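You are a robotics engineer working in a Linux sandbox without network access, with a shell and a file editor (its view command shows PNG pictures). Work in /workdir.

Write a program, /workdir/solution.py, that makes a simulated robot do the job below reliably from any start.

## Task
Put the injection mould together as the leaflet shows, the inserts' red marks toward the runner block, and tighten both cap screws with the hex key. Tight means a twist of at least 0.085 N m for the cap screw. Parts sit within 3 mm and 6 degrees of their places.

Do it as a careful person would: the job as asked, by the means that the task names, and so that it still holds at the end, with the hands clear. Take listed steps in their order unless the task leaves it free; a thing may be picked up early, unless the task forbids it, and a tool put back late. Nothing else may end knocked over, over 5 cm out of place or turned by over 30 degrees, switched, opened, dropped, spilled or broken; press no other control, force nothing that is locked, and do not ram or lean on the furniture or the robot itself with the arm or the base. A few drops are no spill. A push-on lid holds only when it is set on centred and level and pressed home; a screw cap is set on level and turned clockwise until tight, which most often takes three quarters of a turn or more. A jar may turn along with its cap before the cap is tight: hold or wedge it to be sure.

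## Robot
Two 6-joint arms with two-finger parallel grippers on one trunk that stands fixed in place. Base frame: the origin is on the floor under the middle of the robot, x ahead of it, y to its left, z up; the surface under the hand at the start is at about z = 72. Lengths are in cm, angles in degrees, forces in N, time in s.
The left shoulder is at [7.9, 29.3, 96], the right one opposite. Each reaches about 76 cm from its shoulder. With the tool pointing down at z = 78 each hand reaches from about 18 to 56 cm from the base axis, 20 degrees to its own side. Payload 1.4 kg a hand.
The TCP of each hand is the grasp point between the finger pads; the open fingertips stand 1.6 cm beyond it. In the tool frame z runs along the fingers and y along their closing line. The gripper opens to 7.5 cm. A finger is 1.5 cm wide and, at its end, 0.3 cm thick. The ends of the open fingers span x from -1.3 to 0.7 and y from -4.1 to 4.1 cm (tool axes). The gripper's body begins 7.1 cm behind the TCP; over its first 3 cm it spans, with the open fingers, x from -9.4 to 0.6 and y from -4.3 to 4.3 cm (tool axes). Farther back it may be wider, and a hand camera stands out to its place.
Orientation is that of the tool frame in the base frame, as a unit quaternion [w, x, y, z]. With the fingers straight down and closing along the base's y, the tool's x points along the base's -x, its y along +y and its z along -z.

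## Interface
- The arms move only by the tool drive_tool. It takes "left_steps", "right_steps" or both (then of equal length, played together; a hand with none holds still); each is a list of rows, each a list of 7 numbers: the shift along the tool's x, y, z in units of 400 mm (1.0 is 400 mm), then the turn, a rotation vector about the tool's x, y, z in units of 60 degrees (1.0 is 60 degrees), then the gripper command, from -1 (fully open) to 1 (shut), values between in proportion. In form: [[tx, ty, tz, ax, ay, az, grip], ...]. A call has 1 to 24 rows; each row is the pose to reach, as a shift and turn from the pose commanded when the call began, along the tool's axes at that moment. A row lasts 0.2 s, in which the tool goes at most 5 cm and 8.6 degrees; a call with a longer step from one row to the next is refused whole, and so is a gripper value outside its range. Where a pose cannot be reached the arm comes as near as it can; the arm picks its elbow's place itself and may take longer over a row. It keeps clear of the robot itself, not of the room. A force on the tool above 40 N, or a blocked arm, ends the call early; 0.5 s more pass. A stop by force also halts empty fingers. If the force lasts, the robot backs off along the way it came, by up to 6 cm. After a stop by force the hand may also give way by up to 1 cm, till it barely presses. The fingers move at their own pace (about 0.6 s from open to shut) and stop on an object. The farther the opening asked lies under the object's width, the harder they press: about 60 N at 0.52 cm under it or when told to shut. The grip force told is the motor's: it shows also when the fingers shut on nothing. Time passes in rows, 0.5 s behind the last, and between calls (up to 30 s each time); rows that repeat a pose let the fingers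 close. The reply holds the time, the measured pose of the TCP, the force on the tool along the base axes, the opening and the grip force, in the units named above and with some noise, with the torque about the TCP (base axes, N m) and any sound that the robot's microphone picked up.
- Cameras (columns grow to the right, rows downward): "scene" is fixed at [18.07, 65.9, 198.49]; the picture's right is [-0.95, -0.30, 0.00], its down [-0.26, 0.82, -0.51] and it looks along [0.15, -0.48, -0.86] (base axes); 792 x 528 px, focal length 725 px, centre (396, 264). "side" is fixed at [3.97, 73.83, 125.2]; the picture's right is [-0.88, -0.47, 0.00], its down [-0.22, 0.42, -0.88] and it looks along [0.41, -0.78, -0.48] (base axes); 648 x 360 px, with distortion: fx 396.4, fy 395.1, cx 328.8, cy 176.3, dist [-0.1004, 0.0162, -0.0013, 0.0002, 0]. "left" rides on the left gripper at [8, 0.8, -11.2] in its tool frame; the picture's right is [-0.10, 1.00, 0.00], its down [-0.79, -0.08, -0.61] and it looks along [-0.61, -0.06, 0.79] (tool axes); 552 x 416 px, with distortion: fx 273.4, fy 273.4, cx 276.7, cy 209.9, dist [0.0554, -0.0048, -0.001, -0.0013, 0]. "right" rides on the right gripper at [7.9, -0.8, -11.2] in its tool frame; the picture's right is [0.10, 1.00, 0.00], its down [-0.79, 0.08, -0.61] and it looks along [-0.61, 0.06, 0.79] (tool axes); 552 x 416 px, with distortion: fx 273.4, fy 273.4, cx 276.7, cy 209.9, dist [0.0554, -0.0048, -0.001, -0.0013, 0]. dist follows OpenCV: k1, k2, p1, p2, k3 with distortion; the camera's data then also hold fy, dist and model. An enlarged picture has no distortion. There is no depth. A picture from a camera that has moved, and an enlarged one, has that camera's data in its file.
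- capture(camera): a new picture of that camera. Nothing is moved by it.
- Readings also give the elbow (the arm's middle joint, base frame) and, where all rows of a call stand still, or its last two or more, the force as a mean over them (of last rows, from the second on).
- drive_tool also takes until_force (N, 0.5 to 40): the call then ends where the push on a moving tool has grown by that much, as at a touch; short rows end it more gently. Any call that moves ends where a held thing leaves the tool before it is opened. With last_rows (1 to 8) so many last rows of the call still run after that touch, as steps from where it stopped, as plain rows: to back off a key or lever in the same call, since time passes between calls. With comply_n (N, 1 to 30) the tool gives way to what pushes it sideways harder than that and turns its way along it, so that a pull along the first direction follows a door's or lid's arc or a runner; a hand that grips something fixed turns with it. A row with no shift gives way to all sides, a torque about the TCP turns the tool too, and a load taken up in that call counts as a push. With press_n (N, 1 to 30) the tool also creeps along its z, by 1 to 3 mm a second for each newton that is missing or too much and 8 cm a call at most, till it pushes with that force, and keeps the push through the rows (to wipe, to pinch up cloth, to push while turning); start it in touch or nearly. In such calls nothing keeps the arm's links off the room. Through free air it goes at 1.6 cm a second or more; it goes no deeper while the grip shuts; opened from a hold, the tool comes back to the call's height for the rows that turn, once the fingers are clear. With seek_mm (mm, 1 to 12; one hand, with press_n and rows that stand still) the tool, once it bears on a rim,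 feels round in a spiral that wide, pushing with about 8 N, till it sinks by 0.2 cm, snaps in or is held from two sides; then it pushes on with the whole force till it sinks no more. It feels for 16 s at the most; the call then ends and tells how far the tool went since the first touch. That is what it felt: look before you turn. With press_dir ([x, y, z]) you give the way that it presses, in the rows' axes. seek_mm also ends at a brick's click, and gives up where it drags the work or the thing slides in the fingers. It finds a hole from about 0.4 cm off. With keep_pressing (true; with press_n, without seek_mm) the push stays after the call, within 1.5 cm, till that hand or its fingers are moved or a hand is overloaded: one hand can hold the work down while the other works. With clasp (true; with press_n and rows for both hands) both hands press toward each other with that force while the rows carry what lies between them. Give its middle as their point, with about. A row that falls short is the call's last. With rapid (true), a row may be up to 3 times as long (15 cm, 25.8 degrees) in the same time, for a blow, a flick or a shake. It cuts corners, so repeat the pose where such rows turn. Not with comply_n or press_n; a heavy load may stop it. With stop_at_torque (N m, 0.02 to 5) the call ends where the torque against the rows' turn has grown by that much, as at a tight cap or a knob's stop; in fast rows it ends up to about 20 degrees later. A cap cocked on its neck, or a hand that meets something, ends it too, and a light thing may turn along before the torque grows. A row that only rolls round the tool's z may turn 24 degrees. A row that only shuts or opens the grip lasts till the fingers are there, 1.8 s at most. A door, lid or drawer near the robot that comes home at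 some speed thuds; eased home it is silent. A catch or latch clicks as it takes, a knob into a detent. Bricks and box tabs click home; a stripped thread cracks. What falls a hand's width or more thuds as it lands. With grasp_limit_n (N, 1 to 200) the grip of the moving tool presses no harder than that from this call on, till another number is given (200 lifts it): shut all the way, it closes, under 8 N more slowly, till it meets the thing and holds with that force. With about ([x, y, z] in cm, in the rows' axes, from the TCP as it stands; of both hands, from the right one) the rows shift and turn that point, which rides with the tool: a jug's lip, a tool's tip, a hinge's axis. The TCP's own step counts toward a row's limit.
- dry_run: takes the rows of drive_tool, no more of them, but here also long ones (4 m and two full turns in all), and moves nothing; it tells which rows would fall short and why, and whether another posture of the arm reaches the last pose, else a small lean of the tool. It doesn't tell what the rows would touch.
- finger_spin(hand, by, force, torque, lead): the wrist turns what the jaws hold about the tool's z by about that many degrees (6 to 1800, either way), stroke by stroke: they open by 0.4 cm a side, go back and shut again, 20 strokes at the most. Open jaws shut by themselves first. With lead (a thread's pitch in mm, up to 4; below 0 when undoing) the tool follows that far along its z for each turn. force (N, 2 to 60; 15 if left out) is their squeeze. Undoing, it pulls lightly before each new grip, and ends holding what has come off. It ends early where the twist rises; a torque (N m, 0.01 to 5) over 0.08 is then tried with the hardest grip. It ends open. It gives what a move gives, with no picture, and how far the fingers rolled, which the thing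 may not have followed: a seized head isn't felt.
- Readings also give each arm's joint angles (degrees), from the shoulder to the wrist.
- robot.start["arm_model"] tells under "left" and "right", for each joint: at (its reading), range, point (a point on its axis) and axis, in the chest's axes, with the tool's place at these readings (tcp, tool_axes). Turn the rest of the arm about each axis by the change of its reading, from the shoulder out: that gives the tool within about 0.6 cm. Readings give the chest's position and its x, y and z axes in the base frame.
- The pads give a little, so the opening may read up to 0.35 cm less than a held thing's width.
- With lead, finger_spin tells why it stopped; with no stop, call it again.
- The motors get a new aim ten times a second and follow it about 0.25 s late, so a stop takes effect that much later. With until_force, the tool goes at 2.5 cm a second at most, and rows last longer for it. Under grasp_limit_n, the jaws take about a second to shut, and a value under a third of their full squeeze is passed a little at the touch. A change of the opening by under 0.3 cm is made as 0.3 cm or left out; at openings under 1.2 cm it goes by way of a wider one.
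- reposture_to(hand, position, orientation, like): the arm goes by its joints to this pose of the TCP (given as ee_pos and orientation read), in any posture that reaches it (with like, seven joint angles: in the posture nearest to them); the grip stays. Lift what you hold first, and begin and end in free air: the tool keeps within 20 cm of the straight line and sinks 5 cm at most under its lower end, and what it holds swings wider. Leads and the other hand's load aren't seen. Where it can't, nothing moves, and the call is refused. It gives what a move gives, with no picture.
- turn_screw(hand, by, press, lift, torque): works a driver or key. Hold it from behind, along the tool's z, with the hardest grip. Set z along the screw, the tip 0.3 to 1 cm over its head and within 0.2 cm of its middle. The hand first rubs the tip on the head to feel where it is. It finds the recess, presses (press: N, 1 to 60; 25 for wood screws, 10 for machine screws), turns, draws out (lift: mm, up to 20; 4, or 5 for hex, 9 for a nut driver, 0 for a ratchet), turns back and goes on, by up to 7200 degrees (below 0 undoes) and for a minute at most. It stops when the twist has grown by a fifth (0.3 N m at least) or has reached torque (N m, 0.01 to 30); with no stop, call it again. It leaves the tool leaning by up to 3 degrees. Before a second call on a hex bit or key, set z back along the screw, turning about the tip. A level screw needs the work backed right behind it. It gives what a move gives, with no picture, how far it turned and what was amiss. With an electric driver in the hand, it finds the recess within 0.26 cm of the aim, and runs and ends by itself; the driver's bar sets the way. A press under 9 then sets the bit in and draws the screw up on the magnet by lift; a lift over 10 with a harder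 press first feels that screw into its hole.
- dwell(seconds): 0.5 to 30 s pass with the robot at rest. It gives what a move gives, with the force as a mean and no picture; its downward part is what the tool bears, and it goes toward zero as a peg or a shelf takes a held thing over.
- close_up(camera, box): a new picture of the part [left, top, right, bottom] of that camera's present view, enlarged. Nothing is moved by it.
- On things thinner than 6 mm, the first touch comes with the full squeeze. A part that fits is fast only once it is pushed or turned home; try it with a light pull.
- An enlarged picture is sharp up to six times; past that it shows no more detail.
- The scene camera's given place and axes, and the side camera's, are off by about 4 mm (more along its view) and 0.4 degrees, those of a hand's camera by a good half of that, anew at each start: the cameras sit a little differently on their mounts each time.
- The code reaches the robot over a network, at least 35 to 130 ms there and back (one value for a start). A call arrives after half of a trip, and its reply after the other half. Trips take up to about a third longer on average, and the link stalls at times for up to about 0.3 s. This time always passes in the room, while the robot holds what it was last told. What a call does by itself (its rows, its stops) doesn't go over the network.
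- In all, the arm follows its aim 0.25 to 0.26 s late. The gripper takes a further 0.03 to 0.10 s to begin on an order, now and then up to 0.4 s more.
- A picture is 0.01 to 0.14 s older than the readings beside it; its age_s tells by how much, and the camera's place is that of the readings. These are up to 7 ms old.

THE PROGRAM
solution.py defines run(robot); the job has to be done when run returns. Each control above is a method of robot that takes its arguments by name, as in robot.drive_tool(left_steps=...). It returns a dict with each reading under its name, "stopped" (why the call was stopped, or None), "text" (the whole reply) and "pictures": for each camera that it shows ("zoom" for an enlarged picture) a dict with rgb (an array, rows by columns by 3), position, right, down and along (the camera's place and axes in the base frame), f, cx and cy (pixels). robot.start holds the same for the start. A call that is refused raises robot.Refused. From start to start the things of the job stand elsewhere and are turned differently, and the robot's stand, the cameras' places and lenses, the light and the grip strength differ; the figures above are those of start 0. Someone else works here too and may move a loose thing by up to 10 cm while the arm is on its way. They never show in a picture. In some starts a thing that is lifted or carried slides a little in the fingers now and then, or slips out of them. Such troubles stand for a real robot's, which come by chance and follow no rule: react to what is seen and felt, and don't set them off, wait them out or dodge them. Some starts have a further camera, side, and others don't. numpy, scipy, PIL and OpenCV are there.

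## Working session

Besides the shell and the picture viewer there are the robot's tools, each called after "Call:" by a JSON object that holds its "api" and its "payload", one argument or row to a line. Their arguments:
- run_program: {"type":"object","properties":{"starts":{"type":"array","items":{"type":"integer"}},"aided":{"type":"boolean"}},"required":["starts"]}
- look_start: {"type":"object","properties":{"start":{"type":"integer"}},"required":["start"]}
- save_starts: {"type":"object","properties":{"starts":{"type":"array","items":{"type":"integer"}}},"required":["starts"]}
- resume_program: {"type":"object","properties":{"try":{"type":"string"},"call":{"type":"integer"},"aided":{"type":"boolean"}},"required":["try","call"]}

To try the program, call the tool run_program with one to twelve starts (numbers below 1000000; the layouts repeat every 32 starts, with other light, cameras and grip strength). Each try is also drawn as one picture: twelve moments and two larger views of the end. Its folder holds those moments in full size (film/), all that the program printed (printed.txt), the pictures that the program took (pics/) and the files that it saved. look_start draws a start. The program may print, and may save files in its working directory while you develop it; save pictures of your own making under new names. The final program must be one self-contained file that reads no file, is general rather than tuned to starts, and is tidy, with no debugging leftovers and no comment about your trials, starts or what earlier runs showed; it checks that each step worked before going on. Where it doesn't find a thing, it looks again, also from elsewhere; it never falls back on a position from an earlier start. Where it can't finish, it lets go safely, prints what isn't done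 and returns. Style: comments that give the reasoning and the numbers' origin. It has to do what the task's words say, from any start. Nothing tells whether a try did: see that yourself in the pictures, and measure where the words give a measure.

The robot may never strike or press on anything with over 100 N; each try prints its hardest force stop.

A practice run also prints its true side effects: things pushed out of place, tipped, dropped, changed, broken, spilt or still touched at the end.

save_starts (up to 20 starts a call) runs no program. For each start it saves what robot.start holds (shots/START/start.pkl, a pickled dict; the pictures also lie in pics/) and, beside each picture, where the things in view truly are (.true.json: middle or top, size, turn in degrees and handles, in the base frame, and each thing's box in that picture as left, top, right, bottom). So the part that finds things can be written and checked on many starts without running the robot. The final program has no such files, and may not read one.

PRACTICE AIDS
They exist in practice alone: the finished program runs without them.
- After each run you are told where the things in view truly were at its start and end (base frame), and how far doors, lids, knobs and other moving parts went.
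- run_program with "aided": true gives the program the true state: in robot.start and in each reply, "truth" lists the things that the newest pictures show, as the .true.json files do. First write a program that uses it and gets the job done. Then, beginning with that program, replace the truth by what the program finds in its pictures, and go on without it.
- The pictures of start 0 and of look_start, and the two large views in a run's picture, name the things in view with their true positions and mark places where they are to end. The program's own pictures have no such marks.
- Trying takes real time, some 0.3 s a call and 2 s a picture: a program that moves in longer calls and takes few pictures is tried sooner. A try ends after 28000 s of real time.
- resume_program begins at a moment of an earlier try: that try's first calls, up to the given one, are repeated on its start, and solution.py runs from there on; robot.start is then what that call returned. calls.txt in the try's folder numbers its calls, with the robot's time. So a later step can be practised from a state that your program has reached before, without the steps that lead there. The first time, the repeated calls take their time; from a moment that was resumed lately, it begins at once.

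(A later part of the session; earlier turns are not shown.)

```bash
cd /workdir && cat src/00_head.py src/10_geometry.py src/20_shapes.py src/25_kinds.py
```

```text
"""Puts the injection mould together and tightens its two cap screws."""
import functools
import itertools

import cv2
import numpy as np
from scipy.spatial import ConvexHull
from scipy.spatial.transform import Rotation


class Setback(Exception):
    """A step didn't work out; it can be tried again from what is then seen."""
# ---------------------------------------------------------------- geometry
# Lengths are in cm and angles in degrees. A pose is a 4 x 4 matrix; a twist
# is a shift and a rotation vector, six numbers.

RAD = np.pi / 180
X, Y, Z = np.eye(3)
DOWN = np.diag([-1.0, 1.0, -1.0])   # fingers down, camera toward the robot


def norm(v):
    return float(np.linalg.norm(v))


def unit(v):
    v = np.asarray(v, float)
    return v / (np.linalg.norm(v, axis=-1, keepdims=True) + 1e-12)


def rot(vector):
    return cv2.Rodrigues(np.asarray(vector, float) * RAD)[0]


def rotvec(R):
    skew = np.array([R[2, 1] - R[1, 2], R[0, 2] - R[2, 0], R[1, 0] - R[0, 1]]) / 2
    angle = np.arctan2(norm(skew), (np.trace(R) - 1) / 2)
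    return unit(skew) * angle / RAD if angle < 3 else Rotation.from_matrix(R).as_rotvec() / RAD


def pose(R=None, p=(0, 0, 0)):
    T = np.eye(4)
    T[:3, 3] = p
    if R is not None:
        T[:3, :3] = R
    return T


def shift(*p):
    return pose(None, p if len(p) == 3 else p[0])


def turn(vector):
    return pose(rot(vector))


def inv(T):
    return pose(T[:3, :3].T, -T[:3, :3].T @ T[:3, 3])


def at(T, points):
    return np.asarray(points, float) @ T[:3, :3].T + T[:3, 3]


def from_twist(v):
    return pose(rot(v[3:]), v[:3])


def twist(T):
    return np.r_[T[:3, 3], rotvec(T[:3, :3])]


def carried(covariance, T):
    """The covariance of a twist in one frame, in another frame in which that one lies at T."""
    A = np.kron(np.eye(2), T[:3, :3])
    A[:3, 3:] = np.cross(T[:3, 3], T[:3, :3].T).T * RAD
    return A @ covariance @ A.T


def spread(*sigmas):
    return np.diag(np.array(sigmas, float) ** 2)


def angle_between(a, b):
    return float(np.arctan2(norm(np.cross(a, b)), np.dot(a, b)) / RAD)


def swing(a, b):
    """The least rotation that takes direction a to direction b."""
    axis = np.cross(a, b)
    if norm(axis) < 1e-9:
        axis = np.cross(a, X if abs(a[0]) < 0.9 else Y)
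    return rot(unit(axis) * angle_between(a, b))


def turn_about(point, R):
    return pose(R, point - R @ point)


def heading(v):
    return float(np.arctan2(v[1], v[0]) / RAD)


def wrap(angle, period=360):
    return (angle + period / 2) % period - period / 2


def weights(*sigmas):
    return np.diag(1 / np.array(sigmas, float) ** 2)


def circle(radius, z=0.0, centre=(0, 0), n=12):
    a = np.arange(n) * 2 * np.pi / n
    return np.c_[centre[0] + radius * np.cos(a), centre[1] + radius * np.sin(a), np.full(n, z)]


class Solid:
    """A convex body, kept as its faces (outward normal, offset) and a ball that holds it."""

    def __init__(self, corners):
        self.corners = np.asarray(corners, float)
        self.faces = np.unique(ConvexHull(self.corners).equations.round(5), axis=0)
        self.centre = (self.corners.min(0) + self.corners.max(0)) / 2
        self.radius = np.linalg.norm(self.corners - self.centre, axis=1).max()

    def clearance(self, points):
        """Distance of each point from the body (too small off its edges), below 0 inside."""
        return (points @ self.faces[:, :3].T + self.faces[:, 3]).max(-1)

    def hides(self, points, eye, margin):
        a = points @ self.faces[:, :3].T + self.faces[:, 3] - margin
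        b = self.faces[:, :3] @ eye + self.faces[:, 3] - margin
        t = a / np.where(np.abs(a - b) < 1e-9, 1e-9, a - b)
        enter = np.where((a > 0) & (b <= 0), t, 0).max(1)
        leave = np.where((a <= 0) & (b > 0), t, 1).min(1)
        return (enter < leave) & ~((a > 0) & (b > 0)).any(1)


def box(x, y, z):
    return Solid(list(itertools.product(x, y, z)))


class Crowd:
    """Many solids at their poses, for measuring many points' distances from them at once."""

    def __init__(self, placed):
        faces = [solid.faces @ inv(T) for solid, T in placed]
        self.firsts = np.cumsum([0] + [len(f) for f in faces[:-1]])
        self.faces = np.concatenate(faces).astype(np.float32)

    def clearance(self, points):
        beyond = self.faces[:, :3] @ points.T.astype(np.float32) + self.faces[:, 3:]
        return np.maximum.reduceat(beyond, self.firsts).min(0)


class Shape:
    """What a camera can see of a thing: sample points along its edges, the sides
    of its round parts, and the solids that hide other things or are in a hand's way.

    An edge point has a tangent, an outward direction, and a shade: 1 where the
    inner side is known to be the darker, -1 the lighter, 0 where light decides.
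    """

    def __init__(self, black=False):
        self.black = black     # such a thing shows only its outline against the background
        self.edges = np.zeros((0, 11))
        self.rods = []
        self.solids = []

    def add(self, points, tangents, outward, shade, step):
        n = len(points)
        self.edges = np.r_[self.edges, np.c_[points, np.broadcast_to(tangents, (n, 3)),
                                             np.broadcast_to(outward, (n, 3)),
                                             np.full(n, shade), np.full(n, step)]]
        return self

    def line(self, a, b, outward, shade=0):
        a, b = np.asarray(a, float), np.asarray(b, float)
        n = max(2, int(norm(b - a) / 0.07))
        points = a + np.outer((np.arange(n) + 1) / (n + 1), b - a)
        return self.add(points, unit(b - a), outward, shade, norm(b - a) / n)

    def outline(self, corners, shade=0):
        corners = np.asarray(corners, float)
        for a, b in zip(corners, np.roll(corners, -1, 0)):
            away, along = (a + b) / 2 - corners.mean(0), unit(b - a)
            self.line(a, b, unit(away - along * (away @ along)), shade)
        return self

    def rectangle(self, x, y, z, shade=0):
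        return self.outline([(x[0], y[0], z), (x[1], y[0], z), (x[1], y[1], z), (x[0], y[1], z)], shade)

    def rim(self, radius, z, centre=(0, 0), shade=1):
        """With a radius below 0, outward is toward the centre."""
        n = int(np.clip(abs(radius) * 110, 24, 120))
        outward = circle(1.0, n=n)
        return self.add(circle(radius, z, centre, n), np.cross(Z, outward), outward, shade, 2 * np.pi * abs(radius) / n)

    def block(self, x, y, z, foot=True, solid=True, shade=0):
        self.rectangle(x, y, z[1], shade)
        if foot:
            self.rectangle(x, y, z[0])
        for a, b in itertools.product(x, y):
            self.line((a, b, z[0]), (a, b, z[1]), unit([a - np.mean(x), b - np.mean(y), 0]))
        if solid:
            self.solids.append(box(x, y, z))
        return self

    def rod(self, radius, a, b, shade=0, solid=True):
        a, b = np.asarray(a, float), np.asarray(b, float)
        self.rods.append((radius, a, b, shade))
        if solid:
            section = circle(radius) @ swing(Z, unit(b - a)).T
            self.solids.append(Solid(np.r_[section + a, section + b]))
        return self

    def seen_from(self, eye):
        """All edge points, with the outlines that the round parts show to this eye."""
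        sides = Shape()
        for radius, a, b, shade in self.rods:
            axis = unit(b - a)
            toward = eye - a - axis * ((eye - a) @ axis)
            c = radius / max(norm(toward), radius * 1.01)
            for side in (-1, 1):
                outward = c * unit(toward) + side * np.sqrt(1 - c * c) * np.cross(axis, unit(toward))
                sides.line(a + radius * outward, b + radius * outward, outward, shade)
        return np.r_[self.edges, sides.edges]


class Body:
    """A shape at a pose. It hides what lies behind it or within the margin of its outline."""

    def __init__(self, shape, T, margin=0.08):
        self.shape, self.T, self.margin = shape, T, margin
        self.seen = 0          # edge points that were in view in the last fit
        self.length = 0.0      # of the edges that they stand for
        self.match = 0.0       # the share of them that lay on an edge of the picture
# ---------------------------------------------------------------- the things
# The station's frame has its origin on the mat under the middle of the bolster, y along
# the bolster (to the robot's left) and z up. Sizes were measured in enlarged pictures.
# A part's own frame has its origin in the middle of the face that goes down in the mould.

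TABLE = -0.8                 # the mat is this thick
MAT_X, MAT_Y = (-16.0, 16.9), (-43.0, 43.0)
BOLSTER_TOP, POCKET_FLOOR, INSERT_TOP, PLATE_TOP = 2.8, 1.6, 4.0, 5.4
PILLAR_HOLES = [(x, y) for x in (1.6, -1.6) for y in (-9.0, 9.0)]
CORE_HOLES = [(x, y) for x in (0.85, -0.85) for y in (-4.3, 4.3)]
SCREW_HOLES = [(0.0, -7.0), (0.0, 7.0)]
PIN_RACK_HOLES = [(2.0, 25.1 + 3.6 * k) for k in range(5)]
PILLAR_RACK_HOLES = [(9.5, 25.5 + 4.5 * k) for k in range(4)]
SCREW_RACK_HOLES = [(-7.5, -22.17), (-7.5, -26.0)]
PIN_RACK_TOP, PILLAR_RACK_TOP, SCREW_RACK_TOP = 1.4, 2.18, 2.56
HOLE_FLOOR = 0.4             # of the holes in the racks and in the bolster


def span(half, middle=0.0):
    return middle - half, middle + half


def mat_shape():
    shape = Shape().block(MAT_X, MAT_Y, (TABLE, 0), foot=False)
    shape.solids.append(box(span(60), span(90), (TABLE - 5, TABLE)))
    return shape


def racks_shape():
    shape = Shape()
    for x, y, top in [((0.7, 3.3), (23.3, 41.3), PIN_RACK_TOP), ((8.0, 11.0), (23.5, 41.0), PILLAR_RACK_TOP),
                      ((-9.1, -5.9), (-32.7, -20.36), SCREW_RACK_TOP),
                      ((-1.65, 3.55), (-34.52, -32.52), 1.32), ((-1.65, 0.73), (-27.0, -26.0), 1.32)]:
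        shape.block(x, y, (0, top), foot=False, shade=-1)
    for centre in PIN_RACK_HOLES:
        shape.rim(0.455, PIN_RACK_TOP, centre)
    for centre in SCREW_RACK_HOLES:
        shape.rim(0.35, SCREW_RACK_TOP, centre)
    return shape


def bolster_shape():
    shape = Shape().block(span(4.5), span(11.5), (0, BOLSTER_TOP), foot=False, solid=False)
    for centre in PILLAR_HOLES:
        shape.rim(0.615, BOLSTER_TOP, centre)
    for centre in SCREW_HOLES:
        shape.rim(0.3, BOLSTER_TOP, centre)
    for y in (span(2.14, -3.6), span(1.14), span(2.14, 3.6)):
        shape.rectangle(span(2.14), y, BOLSTER_TOP)
    shape.rim(0.415, POCKET_FLOOR)
    # The floor, and the walls round and between the pockets.
    shape.solids += [box(span(4.5), span(11.5), (0, POCKET_FLOOR))]
    for side in (-1, 1):
        for x, y in [((2.14 * side, 4.5 * side), span(11.5)), (span(2.14), (5.74 * side, 11.5 * side)),
                     (span(2.14), (1.14 * side, 1.46 * side))]:
            shape.solids.append(box(x, y, (POCKET_FLOOR, BOLSTER_TOP)))
    return shape


def pin_shape(radius, length, chamfer):
    shape = Shape().rod(radius, (0, 0, chamfer), (0, 0, length - chamfer))
    for z, inward in ((0, chamfer), (length, -chamfer)):
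        shape.rim(radius - chamfer, z, shade=0).rim(radius, z + inward, shade=0)
    return shape


def insert_shape():
    """The red marks lie on the side toward -x."""
    shape = Shape().block(span(2.1), span(2.1), (0.11, 2.4))
    for side in (-1, 1):
        shape.rim(0.42, 2.2, (0.7, 0.85 * side), shade=0)
        shape.rectangle((-2.08, -1.71), (0.4 * side, 1.6 * side), 2.42)
    shape.solids = [box(span(2.1), span(2.1), (0, 2.2)), box((-2.1, -1.7), span(2.1), (0, 2.4))]
    return shape


def runner_shape():
    shape = Shape().block(span(1.1), span(2.1), (0.08, 2.4))
    shape.solids = [box(span(1.1), span(2.1), (0, 2.4))]
    for x, y in itertools.product((-1, 1), span(0.23)):      # the groove across its top
        shape.line((0.45 * x, y, 2.4), (1.1 * x, y, 2.4), Y).line((1.1 * x, y, 2.4), (1.1 * x, y, 2.2), Y)
        shape.line((1.1 * x, y, 2.2), (1.1 * x, 0, 2.2), Z)
    return shape.rim(0.46, 2.4).rim(0.46, 0)


def plate_shape():
    shape = Shape().block(span(2.8), span(10.5), (0, 1.4))
    for radius, centres in ((0.65, PILLAR_HOLES), (0.475, CORE_HOLES), (0.335, SCREW_HOLES), (0.615, [(0, 0)])):
        for centre in centres:
            shape.rim(radius, 1.4, centre, shade=0)
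    return shape


def screw_shape():
    shape = Shape(black=True).rod(0.29, (0, 0, 0.1), (0, 0, 3.1), 1).rod(0.5, (0, 0, 3.1), (0, 0, 3.68), 1)
    return shape.rim(0.22, 0).rim(0.5, 3.1).rim(0.48, 3.7)


def bush_shape():
    shape = Shape().rod(0.6, (0, 0, 0.1), (0, 0, 1.4)).rod(1.3, (0, 0, 1.4), (0, 0, 2.68))
    for radius, z in ((0.5, 0), (1.3, 1.4), (1.3, 2.68), (1.18, 2.8), (0.67, 2.8)):
        shape.rim(radius, z, shade=0)
    return shape


def ring_shape():
    shape = Shape(black=True).rod(2.4, (0, 0, 0), (0, 0, 1.1), 1, solid=False)
    for radius, z in itertools.product((2.4, -1.33), (0, 1.1)):
        shape.rim(radius, z)
    inner, outer = circle(1.36), circle(2.4)
    for k in range(12):
        wedge = np.r_[inner[[k - 1, k]], outer[[k - 1, k]]]
        shape.solids.append(Solid(np.r_[wedge, wedge + 1.1 * Z]))
    return shape


KEY_LENGTH, KEY_ARM = 9.26, 3.34      # to the middle of the bend, from either end


def key_shape():
    """The long arm stands on the origin; the short one points along +x."""
    shape = Shape(black=True).rod(0.27, (0, 0, 0), (0, 0, KEY_LENGTH - 0.7), 1)
    shape.rod(0.27, (0.7, 0, KEY_LENGTH), (KEY_ARM, 0, KEY_LENGTH), 1).rim(0.27, 0)
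    section = circle(0.27, n=6)[:, [2, 1, 0]] + (KEY_ARM, 0, KEY_LENGTH)
    shape.outline(section, 1).solids.append(box((-0.2, 0.7), span(0.25), (KEY_LENGTH - 0.7, KEY_LENGTH + 0.2)))
    return shape


# One finger in the tool's axes: (x, z) round its face, and its thickness there.
FINGER_TIP = [(0.6, 1.6, 0.3), (-0.5, 1.6, 0.3), (-1.4, 0.7, 0.45), (-2.66, -1.13, 0.77), (0.6, -1.13, 0.77)]
FINGER_ROOT = [(0.6, -1.13, 0.77), (-2.66, -1.13, 0.77), (-5.1, -3.5, 1.75), (-7, -4.5, 2.2), (0.6, -6.1, 2.9), (-7, -6.1, 2.4)]


@functools.lru_cache(None)
def hand_shape(opening):
    """The fingers at an opening, and the gripper's body as far as the hand's camera sees it."""
    shape = Shape()
    for side in (-1, 1):
        def point(x, z, thickness=0.0):
            return x, side * (opening / 2 + thickness), z
        for piece in (FINGER_TIP, FINGER_ROOT):
            shape.solids.append(Solid([point(*p) for p in piece] + [point(*p[:2]) for p in piece]))
        outer = [point(0.58, 1.4, 0.33), point(0.6, -1.13, 0.77), point(0.6, -3.5, 1.75)]
        inner = [point(0.4, 1.61), point(-0.5, 1.61), point(-1.39, 0.7), point(-3.05, -1.7)]
        for points, outward in ((outer, side * Y), (inner, -side * Y)):
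                shape.line(a, b, outward, 1)
        shape.line(point(0.58, 1.6, 0.03), point(0.58, 1.6, 0.2), Z, 1)
    shape.solids += [box((-9.4, 0.9), span(5.5), (-10, -5.3))]
    return shape
# ---------------------------------------------------------------- how each kind is held and laid down

class Grasp:
    """A tool pose G in a part's frame: the point `pad` of the tool meets the part's axis at
    `height`. A lean above 0 lowers the gripper's body, one below 0 its camera. Cost weighs
    the grasp in a plan, and `mould` is what is added for fitting the part with it."""

    def __init__(self, width, height, pad=(0, 0, 1.1), yaw=0, lean=0, cost=0.0, mould=None, about=np.eye(4)):
        self.G = about @ pose(rot(yaw * Z) @ rot(lean * Y) @ DOWN, height * Z) @ inv(shift(pad))
        self.width, self.cost = width, cost
        self.mould = (lean / 14) ** 2 if mould is None else mould


NEVER = 1e3


class Kind:
    """Turns are the moves that leave the part as it was; rests the ways in which it can be laid
    down, and falls further ones in which it may be found; homes its places in the racks."""

    def __init__(self, name, shape, turns, grasps, weight, rests=(np.eye(4),), falls=(), homes=()):
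        self.name, self.shape, self.grasps, self.weight, self.rests, self.homes = name, shape, grasps, weight, rests, homes
        self.turns = np.array(turns)
        self.round = len(turns) > 4
        corners = np.concatenate([s.corners for s in shape.solids])
        self.points = np.r_[corners[::1 + len(corners) // 50], shape.edges[::30, :3]]
        self.middle = (corners.min(0) + corners.max(0)) / 2
        self.radius = np.linalg.norm(corners - self.middle, axis=1).max()
        self.skin = np.concatenate([np.linspace(a, b, int(norm(b - a) / 0.3) + 2) for s in shape.solids
                                    for a, b in s.corners[ConvexHull(s.corners).simplices[:, :2]]])
        # Every way of lying on a level top, in turns that move no point by over 0.45 cm.
        lies = []
        for rest in (*rests, *falls):
            alike = np.isclose((rest @ self.turns)[:, 2, :3], rest[2, :3], atol=0.01).all(1).sum()
            count = 1 if alike > 4 else max(int(14 * self.radius), 30) // alike
            lies += [turn(360 / alike * k / count * Z) @ rest for k in range(count)]
        self.lies = np.array(lies)


def about_axis(count):
    return [turn(360 * k / count * Z) for k in range(count)]


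def lying(radius, length, slope=0.0):
    """A rod laid down, its foot toward +x."""
    return shift(0, 0, radius) @ turn((slope - 90) * Y) @ shift(0, 0, -length / 2)


def rod_grasps(radius, middle, top):
    """For a rod that lies: the fingers' lowest corner reaches to 0.1 cm over the table. The hand can
    lean 50 degrees toward the camera's side and 40 the other way before it meets the table: together
    a quarter turn, so that with a lean of 40, at its top, the rod can also be stood up."""
    grasps = []
    for way, slant in itertools.product((1, -1), (-50, -35, -18, 0, 18, 35)):
        lean, down = slant + 90 * way, (-np.sin(slant * RAD), np.cos(slant * RAD))
        corner = 0.6 if slant < 0 else -0.5
        x = (corner - (radius - 0.1) * down[0]) * min(1.0, abs(slant) / 50)
        pad = x, 0, 1.6 - (radius - 0.1 - (corner - x) * down[0]) / down[1]
        grasps.append(Grasp(2 * radius, top if lean == 40 else middle, pad, lean=lean, mould=4 if lean == 40 else NEVER))
    return grasps


def pin_kind(name, radius, length, chamfer, depth, weight, holes=()):
    """Depth is how far the fingers reach down a pin that stands."""
    standing = [Grasp(2 * radius, length - depth + 0.5, lean=lean) for lean in (0, 12, 25, -15, -30, -45)]
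    flip = turn_about(length / 2 * Z, rot(180 * Y))
    return Kind(name, pin_shape(radius, length, chamfer), about_axis(24) + [flip @ S for S in about_axis(24)],
                standing + rod_grasps(radius, length / 2, length - 0.45), weight,
                [np.eye(4), lying(radius, length)], homes=[shift(*hole, HOLE_FLOOR) for hole in holes])


def block_grasps(*size):
    """Across each pair of faces and from all round, the pads 0.7 cm from the middle toward the
    hand: so the fingertips stay clear of the table, and of the bolster when the block is home."""
    grasps = []
    for R, lean in itertools.product([rot(90 * k * Z) for k in range(4)] + [rot(90 * X), rot(-90 * X)], range(-180, 180, 15)):
        toward = R @ rot(lean * Y) @ Z
        pad = np.minimum(np.array(size) / 2 - 0.5, 0.7) * np.clip(toward / 0.7, -1, 1) ** 3 + size[2] / 2 * Z
        grasps.append(Grasp(np.abs(R[:, 1]) @ size, 0, lean=lean, mould=(lean / 10) ** 2, about=pose(R, pad)))
    return grasps


def on_sides(half, axis):
    return [shift(0, 0, half) @ turn(90 * way * axis) @ shift(0, 0, -1.2) for way in (1, -1)]


def upside_down(height):
    return shift(0, 0, height) @ turn(180 * Y)


LEANS = (0, 15, -15, -28, -40, -46, -51)
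# Weights are those of steel, brass and copper of these sizes.
BRASS = pin_kind("brass sprue pin", 0.4, 3.4, 0.1, 1.0, 0.15, PIN_RACK_HOLES)
CORE = pin_kind("core pin", 0.4, 2.6, 0.1, 0.9, 0.1)
PILLAR = pin_kind("guide pillar", 0.6, 5.6, 0.15, 1.8, 0.5, PILLAR_RACK_HOLES)
RUNNER = Kind("runner block", runner_shape(), about_axis(2), block_grasps(2.2, 4.2, 2.4), 1.8,
              [np.eye(4), on_sides(1.1, Y)[0]], [upside_down(2.4), on_sides(2.1, X)[0]])
INSERT = Kind("cavity insert", insert_shape(), about_axis(1), block_grasps(4.2, 4.2, 2.4), 3.2,
              [np.eye(4), *on_sides(2.1, Y)], [upside_down(2.4), *on_sides(2.1, X)])
PLATE = Kind("mould plate", plate_shape(), about_axis(2),
             [Grasp(5.6, 0.75 + abs(lean) / 200, yaw=90, lean=lean) for lean in LEANS], 8.0)
SCREW = Kind("cap screw", screw_shape(), about_axis(24),
             rod_grasps(0.5, 3.4, 3.4) + [Grasp(1.0, 3.4, (0, 0, 1.35), lean=lean) for lean in (0, 15, -15)], 0.1,
             [lying(0.4, 3.7, 4.2)])
BUSH = Kind("sprue bush", bush_shape(), about_axis(24), [Grasp(2.6, 2.2, lean=lean) for lean in LEANS], 0.6,
            homes=[shift(-7.5, -30.5, SCREW_RACK_TOP - 1.4)])
RING = Kind("locating ring", ring_shape(), about_axis(24),
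            [Grasp(4.8, 0.7 + abs(lean) / 200, lean=lean) for lean in LEANS], 1.0)
KEY_HOME = pose(np.array([X, Z, -Y]).T, (-0.67, -24.23, 1.6))
KEY = Kind("hex key", key_shape(), about_axis(1), [], 0.25, [lying(0.27, KEY_LENGTH) @ turn(90 * way * Z) for way in (1, -1)],
           homes=[KEY_HOME])
PARTS = [BRASS, RUNNER] + [INSERT] * 2 + [CORE] * 4 + [PILLAR] * 4 + [PLATE] + [SCREW] * 2 + [BUSH, RING, KEY]


class Part(Body):
    """T is None while it isn't known where the part is; doubt is T's covariance."""

    def __init__(self, kind, T=None):
        super().__init__(kind.shape, T)
        self.kind, self.doubt = kind, spread(0.1, 0.1, 0.05, 1, 1, 1)
        self.fitted = self.lost = False
        self.only_view = None      # the one picture that it was found in, where that leaves its pose in doubt

    def middle(self):
        return at(self.T, self.kind.middle)

    def points(self):
        return at(self.T, self.kind.points)
```

```bash
cd /workdir && cat src/30_vision.py src/40_arm.py
```

```text
# ---------------------------------------------------------------- fitting shapes to a picture

class View:
    """A picture with its lens and the camera's pose T (x right, y down, z along the view)."""

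    def __init__(self, picture, T=None):
        self.rgb = np.ascontiguousarray(picture["rgb"])
        self.height, self.width = self.rgb.shape[:2]
        self.f = np.array([picture["f"], picture.get("fy", picture["f"])], float)
        self.centre = np.array([picture["cx"], picture["cy"]], float) - 0.5   # to pixel indices
        self.dist = np.array(picture.get("dist", [0] * 5), float)
        self.T = given_pose(picture) if T is None else T
        self.smooth = cv2.GaussianBlur(self.rgb.astype(np.float32), (0, 0), 0.7)
        grey = self.rgb[::2].mean(2, dtype=np.float32)
        self.grain = 0.3 + 0.6 * float(np.median(np.abs(grey[:, 2:] - grey[:, :-2])))
        self.hiders = []       # bodies that ride with the camera, posed in its axes

    def pixels(self, local):
        x, y = (local[:, :2] / np.maximum(local[:, 2:], 0.5)).T
        k1, k2, p1, p2, _ = self.dist
        r2 = x * x + y * y
        gain = 1 + np.minimum(r2, 3) * (k1 + k2 * np.minimum(r2, 3))
        return np.c_[x * gain + 2 * p1 * x * y + p2 * (r2 + 2 * x * x),
                     y * gain + p1 * (r2 + 2 * y * y) + 2 * p2 * x * y] * self.f + self.centre

    def project(self, points):
        return self.pixels(at(inv(self.T), np.atleast_2d(points)))

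    def inside(self, uv, border=0):
        return ((uv > border) & (uv < np.array([self.width, self.height]) - 1 - border)).all(-1)

    def rays(self, uv):
        K = np.array([[self.f[0], 0, self.centre[0]], [0, self.f[1], self.centre[1]], [0, 0, 1]])
        flat = cv2.undistortPoints(np.asarray(uv, float).reshape(-1, 1, 2), K, self.dist).reshape(-1, 2)
        return unit(np.c_[flat, np.ones(len(flat))] @ self.T[:3, :3].T)

    def on_level(self, uv, z):
        """Where the rays through these pixels meet the level z."""
        rays = self.rays(uv)
        return self.T[:3, 3] + rays * ((z - self.T[2, 3]) / np.minimum(rays[:, 2], -0.02))[:, None]

    def scale(self, point):
        """Pixels per cm at a point."""
        return self.f[0] / max(at(inv(self.T), point)[2], 1.0)

    def hidden(self, points, bodies, own=None):
        """Which points are hidden behind bodies, or behind what rides with the camera."""
        hidden = np.zeros(len(points), bool)
        placed = [(b, b.T) for b in bodies] + [(b, self.T @ b.T) for b in self.hiders]
        rays = unit(points - self.T[:3, 3])
        for body, T in placed:
            margin = -0.025 if body is own else body.margin
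            back = inv(T)
            for solid in body.shape.solids:
                centre = at(T, solid.centre) - self.T[:3, 3]
                near = ~hidden & (centre @ centre - (rays @ centre) ** 2 < (solid.radius + abs(margin)) ** 2)
                if near.any():
                    hidden[near] = solid.hides(at(back, points[near]), at(back, self.T[:3, 3]), margin)
        return hidden

    def sample(self, uv, image=None):
        uv = uv.astype(np.float32)
        return cv2.remap(self.smooth if image is None else image, uv[..., 0], uv[..., 1],
                         cv2.INTER_LINEAR, borderMode=cv2.BORDER_REPLICATE)


def given_pose(picture):
    axes = np.array([picture["right"], picture["down"], picture["along"]], float).T
    u, _, vt = np.linalg.svd(axes)
    return pose(u @ vt, picture["position"])


class Outline:
    """The edge points of one body that a view shows, some four pixels apart."""

    def __init__(self, view, body, others, most=450):
        self.view, self.body, self.swell = view, body, 0.0
        self.edges = body.shape.seen_from(at(inv(body.T), view.T[:3, 3]))
        self.locate()
        keep = view.inside(self.uv, 3) & (self.local[:, 2] > 1)
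        self.spacing = spacing = max(4.0, self.length[keep].sum() / (1.5 * most))
        travelled = np.floor(np.cumsum(np.where(keep, np.minimum(self.length, spacing), 0)) / spacing)
        keep &= np.diff(travelled, prepend=-1) > 0
        self.edges = self.edges[keep]
        if len(self.edges):
            self.edges = self.edges[~view.hidden(at(body.T, self.edges[:, :3]), [body] + others, body)]
        self.locate()
        if len(self.edges) and body.shape.black:
            behind = view.T[:3, 3] + 100 * view.rays(self.uv + self.normal * (1 + 0.03 * view.scale(body.T[:3, 3])))
            self.edges = self.edges[~view.hidden(behind, [body], body)]
            self.locate()

    def locate(self):
        view, E = self.view, self.edges
        self.T = inv(view.T) @ self.body.T
        self.local = at(self.T, E[:, :3])
        self.uv = view.pixels(self.local)
        along = (view.pixels(self.local + 0.01 * E[:, 3:6] @ self.T[:3, :3].T) - self.uv) * 100
        out = view.pixels(self.local + 0.01 * E[:, 6:9] @ self.T[:3, :3].T) - self.uv
        self.length = np.linalg.norm(along, axis=1) * E[:, 10]
        self.along = unit(along)
        self.normal = np.c_[self.along[:, 1], -self.along[:, 0]]
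        self.normal *= np.where((self.normal * out).sum(1) < 0, -1, 1)[:, None]
        self.origin, self.direction = self.uv, self.normal

    def search(self, reach):
        """Finds the picture's edges across each point, to a fraction of a pixel."""
        self.locate()
        steps = np.arange(-reach - 2, reach + 3)
        grid = self.uv[:, None] + steps[:, None] * self.normal[:, None]
        profile = sum(self.view.sample(grid + k * self.along[:, None]) for k in (-1.3, 0, 1.3)) / 3
        slope = (profile[:, 2:] - profile[:, :-2]) / 2
        size = np.sqrt((slope ** 2).mean(2))
        left, mid, right = size[:, :-2], size[:, 1:-1], size[:, 2:]
        self.offsets = steps[2:-2] + 0.5 * (left - right) / np.minimum(left - 2 * mid + right, -1e-6)
        # Shadows and reflections change slowly; a true edge stands out of the grain
        # and is a few per cent of the brightness at least.
        floor = 0.8 * self.view.grain + 0.012 * profile[:, 2:-2].mean(2)
        self.strength = np.where((mid >= left) & (mid > right), np.clip(1 - floor / (mid + 1e-6), 0, 1), 0)
        self.strength *= np.where(slope[:, 1:-1].sum(2) * self.edges[:, 9:10] < 0, 0.1, 1)

    def residuals(self, width):
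        """Distance (pixels) of each point to its likeliest edge, and the trust in it."""
        self.T = inv(self.view.T) @ self.body.T
        self.local = at(self.T, self.edges[:, :3])
        moved = ((self.view.pixels(self.local) - self.origin) * self.direction).sum(1)
        gaps = self.offsets - moved[:, None] - self.swell
        trust = self.strength / (1 + (gaps / width) ** 2) ** 2
        best = (np.arange(len(gaps)), trust.argmax(1))
        return gaps[best], trust[best]

    def slopes(self):
        """How a twist of the camera, and one of the body, moves each point across its edge."""
        x, y, z = self.local.T
        nx, ny = (self.direction * self.view.f).T
        g = np.c_[nx / z, ny / z, -(nx * x + ny * y) / z ** 2]
        own = g @ self.T[:3, :3]
        return -np.c_[g, np.cross(self.local, g) * RAD], np.c_[own, np.cross(self.edges[:, :3], own) * RAD]


def edge_response(view, level):
    """The picture's slopes at 1 / level of its size, each cut to a length of about one."""
    small = cv2.resize(view.smooth, None, fx=1 / level, fy=1 / level, interpolation=cv2.INTER_AREA)
    small = cv2.GaussianBlur(np.log(small + 25), (0, 0), 0.8)
    gx, gy = (cv2.Sobel(small, cv2.CV_32F, *d, scale=1 / 8) for d in ((1, 0), (0, 1)))
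    channel = (gx * gx + gy * gy).argmax(2)[..., None]
    g = np.dstack([np.take_along_axis(d, channel, 2) for d in (gx, gy)])
    return g / (np.linalg.norm(g, axis=2, keepdims=True) + 0.03)


def best_shift(view, outlines, reach, response=None):
    """The shift in the picture, up to reach pixels, that lays the outlines best on
    its edges, and the mean response there."""
    level = int(np.clip(round(reach / 12), 1, 4))
    response = edge_response(view, level) if response is None else response
    every = max(1, sum(len(o.uv) for o in outlines) // 250)
    uv, normal, shade = (np.concatenate(v)[::every] for v in zip(*[(o.uv, o.normal, o.edges[:, 9]) for o in outlines]))
    if len(uv) < 6:
        return np.zeros(2), 0.0
    n = int(reach / level) + 1
    padded = np.pad(response, ((n + 1, n + 1), (n + 1, n + 1), (0, 0)))
    total = np.zeros((2 * n + 1, 2 * n + 1), np.float32)
    for (u, v), direction, sign in zip(np.round((uv + 0.5) / level + 0.5).astype(int), normal.astype(np.float32), shade):
        across = padded[v:v + 2 * n + 1, u:u + 2 * n + 1] @ direction
        total += (np.abs(across) if sign == 0 else np.maximum(across * sign, 0)) ** 2
    grid = np.arange(-n, n + 1)
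    v, u = np.unravel_index((total * (1 - 0.12 * np.add.outer(grid ** 2, grid ** 2) / n ** 2)).argmax(), total.shape)
    return np.array([u - n, v - n], float) * level, float(total[v, u]) / len(uv)


def fit(views, bodies, mover, expected, tie, others=(), reach=8):
    """Moves the mover (the one view, or the one body) till the bodies' edges lie on the pictures'.
    Tie is the inverse covariance of its expected pose; others only hide things. Returns what
    the pictures alone say of that pose, as an inverse covariance."""
    for distance in [d for d in (reach, reach // 2) if d > 4] + [4, 3]:
        if distance in (reach, 4):
            outlines = [Outline(v, b, [o for o in list(bodies) + list(others) if o is not b]) for v in views for b in bodies]
            outlines = [o for o in outlines if len(o.edges)]
        for outline in outlines:
            outline.search(distance)
        for width in np.geomspace(0.7 * distance, max(0.8, 0.25 * distance), 4):
            H, g = np.zeros((6, 6)), -tie @ twist(inv(expected) @ mover.T)
            for outline in outlines:
                gaps, trust = outline.residuals(width)
                J = outline.slopes()[0 if mover is outline.view else 1]
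                # Neighbours along an edge err together: each counts as a pixel off.
                trust = trust / max(1.0, 0.5 * width) ** 2
                # Light and a shape's small errors move all its edges outward or inward alike. That is taken
                # out, or a pin that looks 0.1 mm too thick would seem 2 mm too near.
                share = trust / (trust.sum() + (0.25 + 0.006 * outline.view.scale(outline.body.T[:3, 3])) ** -2)
                gaps = gaps + outline.swell
                outline.swell = share @ gaps
                trusted = (J - share @ J).T * trust
                H += trusted @ J
                g += trusted @ gaps
            mover.T = mover.T @ from_twist(np.linalg.solve(H + tie, g))
    for body in bodies:
        body.seen, body.match, body.length = 0, 0.0, 0.0
    for outline in outlines:
        gaps, trust = outline.residuals(3.0)
        outline.good = (np.abs(gaps) < 1.3) & (trust > 0.25)
        outline.body.seen, outline.body.match = len(gaps), float(outline.good.mean())
        outline.body.length = len(gaps) * outline.spacing / outline.view.scale(outline.body.T[:3, 3])
    for view in views:
        view.outlines = [o for o in outlines if o.view is view]
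    return H


def align(view, bodies, covariance, others, camera=False):
    """Fits the camera (with camera=True) to bodies of known place, or else the one body
    given, from a guess that is uncertain by this covariance. Returns the number of edge
    points that found their edge, their share, and what the picture tells of the camera."""
    mover = view if camera else bodies[0]
    outlines = [Outline(view, b, [o for o in bodies + others if o is not b]) for b in bodies]
    outlines = [o for o in outlines if len(o.edges)]
    if sum(len(o.edges) for o in outlines) < 10:
        return 0, 0.0, None
    J = np.concatenate([o.slopes()[0 if camera else 1] for o in outlines])
    reach = 4 + 2.5 * np.sqrt(((J @ covariance) * J).sum(1).max())     # pixels, two and a half sigmas
    expected, tie = mover.T, np.linalg.inv(covariance)
    if reach > 10:
        gaps = np.concatenate([o.normal for o in outlines]) @ best_shift(view, outlines, min(reach, 140))[0]
        mover.T = expected @ from_twist(np.linalg.solve(J.T @ J / 20 + tie, J.T @ gaps / 20))
    information = fit([view], bodies, mover, expected, tie, others, int(min(reach, 14)))
    good = sum(b.seen * b.match for b in bodies)
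    return good, good / max(1, sum(b.seen for b in bodies)), information
# ---------------------------------------------------------------- one arm

# The chain of robot.start["arm_model"] in closed form. Joints: 0 turns the shoulder,
# 1 and 2 lift upper arm and forearm, 3 and 4 pitch and yaw the wrist, 5 rolls the hand.
UPPER_ARM, FOREARM, FOREARM_RISE, WRIST_DROP = 26.4, 24.5, 6.0, 7.4
TCP_FROM_WRIST = pose(DOWN, (-4.4, 0, -16.63))
JOINT_AXES = (2, 1, 1, 1, 0, 2)
LOWEST = np.array([-120, -60, 19, -86, -86, -116.0])    # the elbow is straight at 14
HIGHEST = np.array([120, 110, 170, 86, 86, 116.0])

# Measured joint by joint. Friction keeps a sliding joint so many degrees behind its aim, and
# more for each N m that it bears; a load that the motors don't know of bends it by SOFTNESS.
FRICTION, FRICTION_PER_LOAD = np.array([0.5, 0.63, 1.1, 1.5, 1.15, 1.05]), np.array([0, 0.15, 0, 0.34, 0.85, 0])
SOFTNESS = np.array([0.7, 0.7, 0.55, 4.4, 3.5, 5.7])
ARM_WEIGHTS = [(2, (8, 0, 4), 10), (3, (2, 0, -4), 4), (6, (-3, 0, -12), 9)]     # link, place on it, N
# A joint at rest is moved finely by a jerk of one row: it goes JERK_GAIN of what that exceeds JERK_FLOOR by.
JERK_FLOOR = np.array([[0.7, 3.0, 1.4, 1.8, 1.35, 1.3], [0.7, 2.2, 1.4, 1.55, 1.35, 1.3]])    # backward, forward
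JERK_GAIN = np.array([0.3, 0.35, 0.5, 0.35, 0.3, 0.35])
ROW_UNITS = np.array([40, 40, 40, 60, 60, 60.0])
# What the arm's fitted errors leave unexplained (cm, degrees), and the way over which it changes.
LOCAL_ERROR, LOCAL_RANGE = np.array([0.12] * 3 + [0.25] * 3), 25.0


def links(side, q):
    """The frames of the six links and of the tool, in the base frame."""
    offsets = [(6, 30 * side, 96), (2, 0, 0), (0, 0, UPPER_ARM), (FOREARM, 0, FOREARM_RISE), (0, 0, -WRIST_DROP), (0, 0, 0)]
    frames = [np.eye(4)]
    for axis, angle, offset in zip(JOINT_AXES, q - (0, 0, 90, 90, 0, 0), offsets):
        frames.append(frames[-1] @ pose(rot(angle * np.eye(3)[axis]), offset))
    return frames[1:] + [frames[-1] @ TCP_FROM_WRIST]


def joints_for(side, T):
    """The joint angles, elbow up, for tool poses in the base frame. Out of reach, the elbow is at its limit."""
    wrist = T @ inv(TCP_FROM_WRIST)
    R, (x, y, z) = wrist[..., :3, :3], np.moveaxis(wrist[..., :3, 3] - (6, 30 * side, 96), -1, 0)
    swivel = np.arctan2(y, x)
    c, s = np.cos(swivel)[..., None], np.sin(swivel)[..., None]
    ahead, across = c * R[..., 0, :] + s * R[..., 1, :], c * R[..., 1, :] - s * R[..., 0, :]
    pitch = np.arctan2(ahead[..., 2], R[..., 2, 2])
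    x, z = np.hypot(x, y) - 2 + WRIST_DROP * np.sin(pitch), z + WRIST_DROP * np.cos(pitch)
    forearm = np.hypot(FOREARM, FOREARM_RISE)
    c = (x * x + z * z - UPPER_ARM ** 2 - forearm ** 2) / (2 * UPPER_ARM * forearm)
    straight = np.arctan2(FOREARM_RISE, FOREARM)
    bend = np.clip(np.arccos(np.clip(c, -1, 1)), LOWEST[2] * RAD - straight, HIGHEST[2] * RAD - straight)
    lift = np.arctan2(x, z) - np.arctan2(forearm * np.sin(bend), UPPER_ARM + forearm * c)
    elbow = bend + straight
    return np.stack([swivel, lift, elbow, pitch + np.pi - lift - elbow, np.arcsin(np.clip(-across[..., 2], -1, 1)),
                     np.arctan2(across[..., 0], across[..., 1])], -1) / RAD


def leeway(q):
    """Degrees to the nearest joint's limit, below 0 where a pose is out of reach."""
    return np.minimum(q - LOWEST, HIGHEST - q).min(-1) - 0.01


def slopes(function, size):
    """How each of a function's arguments twists the pose that it returns."""
    back = inv(function(np.zeros(size)))
    return np.array([twist(back @ function(step)) / 0.01 for step in 0.01 * np.eye(size)]).T


class Arm:
    """Drives one arm, and keeps track of where its tool truly is in the station's frame.

    The motors' readings are some degrees off. A Kalman filter, fed by the hand's camera,
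    holds the robot's place at the station, an offset for each joint, and a local remainder.
    """

    def __init__(self, robot, name):
        self.robot, self.name, self.side = robot, name, 1 if name == "left" else -1
        self.read(robot.start)
        self.lens = robot.start["pictures"][name]
        self.mount = inv(self.flange(self.q)) @ given_pose(self.lens)
        self.base, self.offsets, self.local = np.eye(4), np.zeros(6), np.zeros(6)
        self.doubt = np.diag(np.r_[2, 2, 0.4, 0.6, 0.6, 1.5, 1, 1.5, 2, 3, 3, 3.5, LOCAL_ERROR] ** 2)
        self.seen_at, self.unrest = self.q, 0.0             # play and flex change at every move
        self.aim, self.grip = None, -1.0
        self.floor = JERK_FLOOR.copy()                      # learnt in use
        self.held, self.held_width = None, 0.0
        self.grasp = self.gripped = None                    # the held part's pose in the tool's frame, now and at first

    # ---- where the arm is

    def read(self, reply):
        self.reply = reply
        angles, side = reply[self.name + "_joint angles"], self.side
        q = np.array([-side * angles[0], angles[1], angles[3], angles[4], side * (angles[5] - 90), side * angles[6]])
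        # The angles come in tenths of a degree; the TCP's reading is finer.
        T = self.flange(q)
        J = T[:3, :3] @ slopes(lambda d: self.flange(q + d), 6)[:3]
        gap = np.array(reply[self.name + "_ee_pos"]) - T[:3, 3]
        self.q = q + J.T @ np.linalg.solve(J @ J.T + 0.15 * np.eye(3), gap)
        self.opening = reply[self.name + "_opening"]

    def flange(self, q):
        """The tool's pose as the robot reckons it."""
        return links(self.side, q)[-1]

    def tool(self, q=None, change=np.zeros(18)):
        """The tool's true pose, now or at other readings."""
        q = self.q if q is None else q
        shoulder = shift(6, 30 * self.side, 96)
        base = self.base @ shoulder @ from_twist(change[:6]) @ inv(shoulder)
        return base @ self.flange(q + self.offsets + change[6:12]) @ from_twist(self.local + change[12:])

    def joints(self, T):
        """The readings at which the tool truly is at T (one pose or many)."""
        return joints_for(self.side, inv(self.base) @ T @ inv(from_twist(self.local))) - self.offsets

    def camera(self):
        return self.tool() @ self.mount

    def camera_doubt(self):
        """The covariance of the camera's pose, and how the filter's state moves that pose."""
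        moved = twist(inv(self.flange(self.seen_at)) @ self.flange(self.q))
        fade = np.exp(-(norm(moved[:3]) + 0.25 * norm(moved[3:])) / LOCAL_RANGE - self.unrest)
        self.seen_at, self.unrest = self.q, 0.01
        self.local = self.local * fade
        scale = np.r_[np.ones(12), np.full(6, fade)]
        self.doubt = self.doubt * np.outer(scale, scale)
        self.doubt[12:, 12:] += np.diag(LOCAL_ERROR ** 2) * (1 - fade ** 2)
        H = slopes(lambda change: self.tool(change=change) @ self.mount, 18)
        return H @ self.doubt @ H.T, H

    def correct(self, seen, information, covariance, H):
        """Takes in a camera pose that was fitted with this covariance as its tie."""
        gain = self.doubt @ H.T @ np.linalg.inv(covariance)
        change = gain @ twist(inv(self.camera()) @ seen)
        after = np.linalg.inv(np.linalg.inv(covariance) + information / 2)
        self.doubt = self.doubt - gain @ (covariance - after) @ gain.T
        shoulder = shift(6, 30 * self.side, 96)
        self.base = self.base @ shoulder @ from_twist(change[:6]) @ inv(shoulder)
        self.offsets = self.offsets + change[6:12]
        self.local = twist(inv(self.base @ self.flange(self.q + self.offsets)) @ seen @ inv(self.mount))

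    # ---- driving

    def call(self, control, **arguments):
        """One of the robot's own routines; afterwards its aim is no longer known."""
        self.read(getattr(self.robot, control)(**arguments))
        self.aim, self.unrest = None, self.unrest + 1
        return self.reply

    def relax(self):
        """Sets the aim to where the arm stands. Rows count from the aim, so it has to be known."""
        T, aim = self.flange(self.q), self.q
        x, y, z, w = Rotation.from_matrix(T[:3, :3]).as_quat().tolist()
        self.call("reposture_to", hand=self.name, position=T[:3, 3].tolist(), orientation=[w, x, y, z],
                  like=self.reply[self.name + "_joint angles"])
        self.aim = aim

    def loads(self, q):
        """The torques (N m) that the arm's own weight, and what it holds, put on the joints."""
        frames = links(self.side, q + self.offsets)

        def torques(link, place, weight):
            point = at(frames[link], place)
            return np.array([-weight * np.cross(F[:3, axis], point - F[:3, 3])[2] / 100 * (joint <= link)
                             for joint, (F, axis) in enumerate(zip(frames, JOINT_AXES))])
        held = torques(6, at(self.grasp, self.held.kind.middle), self.held.kind.weight) if self.held else 0
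        return sum(torques(*w) for w in ARM_WEIGHTS), held

    def friction(self):
        return FRICTION + FRICTION_PER_LOAD * np.abs(sum(self.loads(self.q)))

    def sag(self, q):
        """How far the joints give: the motors carry all but a twentieth of the arm, and nothing of its load."""
        own, held = self.loads(q)
        return SOFTNESS * (own / 20 + held)

    def drive(self, aims, **options):
        """Plays joint aims, a row each, or more where a step is too long. False if it was stopped."""
        if self.aim is None:
            self.relax()
        limit = (3 if options.get("rapid") else 1) * np.array([4.7, 8.2])
        rows = [self.aim]
        self.unrest += 0.15 if options.get("rapid") else 0.6
        for aim in aims:
            aim = np.clip(aim - self.sag(aim), LOWEST - 1.5, HIGHEST + 1.5)
            step = twist(inv(self.flange(rows[-1])) @ self.flange(aim))
            parts = int(max(norm(step[:3]) / limit[0], norm(step[3:]) / limit[1])) + 1
            rows += list(np.linspace(rows[-1], aim, parts + 1)[1:])
        for k in range(1, len(rows), 24):
            back = inv(self.flange(self.aim))
            steps = [[*(twist(back @ self.flange(q)) / ROW_UNITS).tolist(), self.grip] for q in rows[k:k + 24]]
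            self.read(self.robot.drive_tool(**{self.name + "_steps": steps}, **options))
            self.aim = None if self.reply["stopped"] else rows[k:k + 24][-1]
            if self.held is not None and self.opening < self.held_width - 0.25:
                part, self.held = self.held, None
                part.T = self.tool() @ self.grasp
                raise Setback(f"the {part.kind.name} has slipped out of the fingers")
            if self.aim is None:
                return False
        return True

    def follow(self, path, **options):
        """Goes along a path of joint angles, each joint's aim ahead by its friction."""
        path = np.array([self.q] + list(path))
        way = np.sign(np.diff(path, axis=0)) * (np.abs(path - path[0]).max(0) > 0.1)
        aims = path[1:] + way * self.friction()
        return self.drive([*aims, aims[-1], path[-1]], **options)

    def line(self, T, step):
        """Joint angles along the straight line to T, a step (cm) apart."""
        begin = self.tool()
        change = twist(inv(begin) @ T)
        n = int(max(norm(change[:3]), norm(change[3:]) / 4) / step) + 1
        poses = np.array([begin @ from_twist(change * k / n) for k in range(1, n + 1)])
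        return np.clip(self.joints(poses), LOWEST, HIGHEST)

    def jerk(self, change):
        """Moves the joints by about so much, and learns from how far they went."""
        before, way = self.q, np.sign(change) * (np.abs(change) > 0.015)
        floor = ((change > 0).astype(int), range(6))
        wanted = np.minimum(np.abs(change), 0.5)
        self.drive([before + way * (self.floor[floor] + wanted / JERK_GAIN), before + way * wanted], rapid=True)
        went = (self.q - before) * way
        short = (wanted - went) / JERK_GAIN + 0.15 * (went < 0.02)
        self.floor[floor] += 0.35 * np.clip(short, -0.7, 0.7) * np.abs(way)
        self.floor += 0.03 * (JERK_FLOOR - self.floor)

    def sweep(self, point):
        """How each joint moves a point of the tool (cm a degree), and turns the tool about the upright."""
        T = self.tool()
        J = slopes(lambda d: self.tool(self.q + d) @ shift(point), 6)
        return np.r_[T[:3, :3] @ J[:3], [T[2, :3] @ J[3:]]]

    def miss(self, T, point):
        """How far a point of the tool is from its place at T, and how far the tool is turned."""
        now = self.tool()
        return np.r_[at(T, point) - at(now, point), rotvec(T[:3, :3] @ now[:3, :3].T)[2]]

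    def nudge(self, miss, sweep, within):
        """One jerk of the wrist against a miss (two ways and a turn), unless that is within the tolerance."""
        tolerance = np.array(within)[[0, 0, 1]]
        miss, J = miss / tolerance, sweep[:, 3:] / tolerance[:, None]
        if max(norm(miss[:2]), abs(miss[2])) < 1:
            return False
        change = np.linalg.solve(J.T @ J + weights(2, 2, 2), J.T @ miss)
        self.jerk(np.r_[0, 0, 0, change * (np.abs(change) * np.linalg.norm(J, axis=0) > 0.35)])
        return True

    def set_grip(self, opening, **options):
        self.grip = float(np.clip(1 - opening / 3.75, -1, 1))
        return self.drive([self.q], **options)

    # ---- looking

    def picture(self, points=None, border=1.0):
        """A picture of the hand's camera, enlarged round some points if they are given."""
        if points is None:
            picture = self.robot.capture(camera=self.name)["pictures"][self.name]
        else:
            whole = View(self.lens, self.camera())
            uv, size = whole.project(points), np.array([whole.width, whole.height])
            extent = uv.max(0) - uv.min(0) + 2 * border * whole.scale(np.mean(points, 0))
            half = size / 2 * np.clip((extent / size).max(), 1 / 6, 1)
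            middle = np.clip((uv.max(0) + uv.min(0)) / 2, half, size - half)
            corners = np.r_[middle - half, middle + half].round().astype(int).tolist()
            picture = self.robot.close_up(camera=self.name, box=corners)["pictures"]["zoom"]
        view = View(picture, self.camera())
        view.hiders = [Body(hand_shape(round(self.opening, 1)), inv(self.mount), margin=0.12)]
        return view
```

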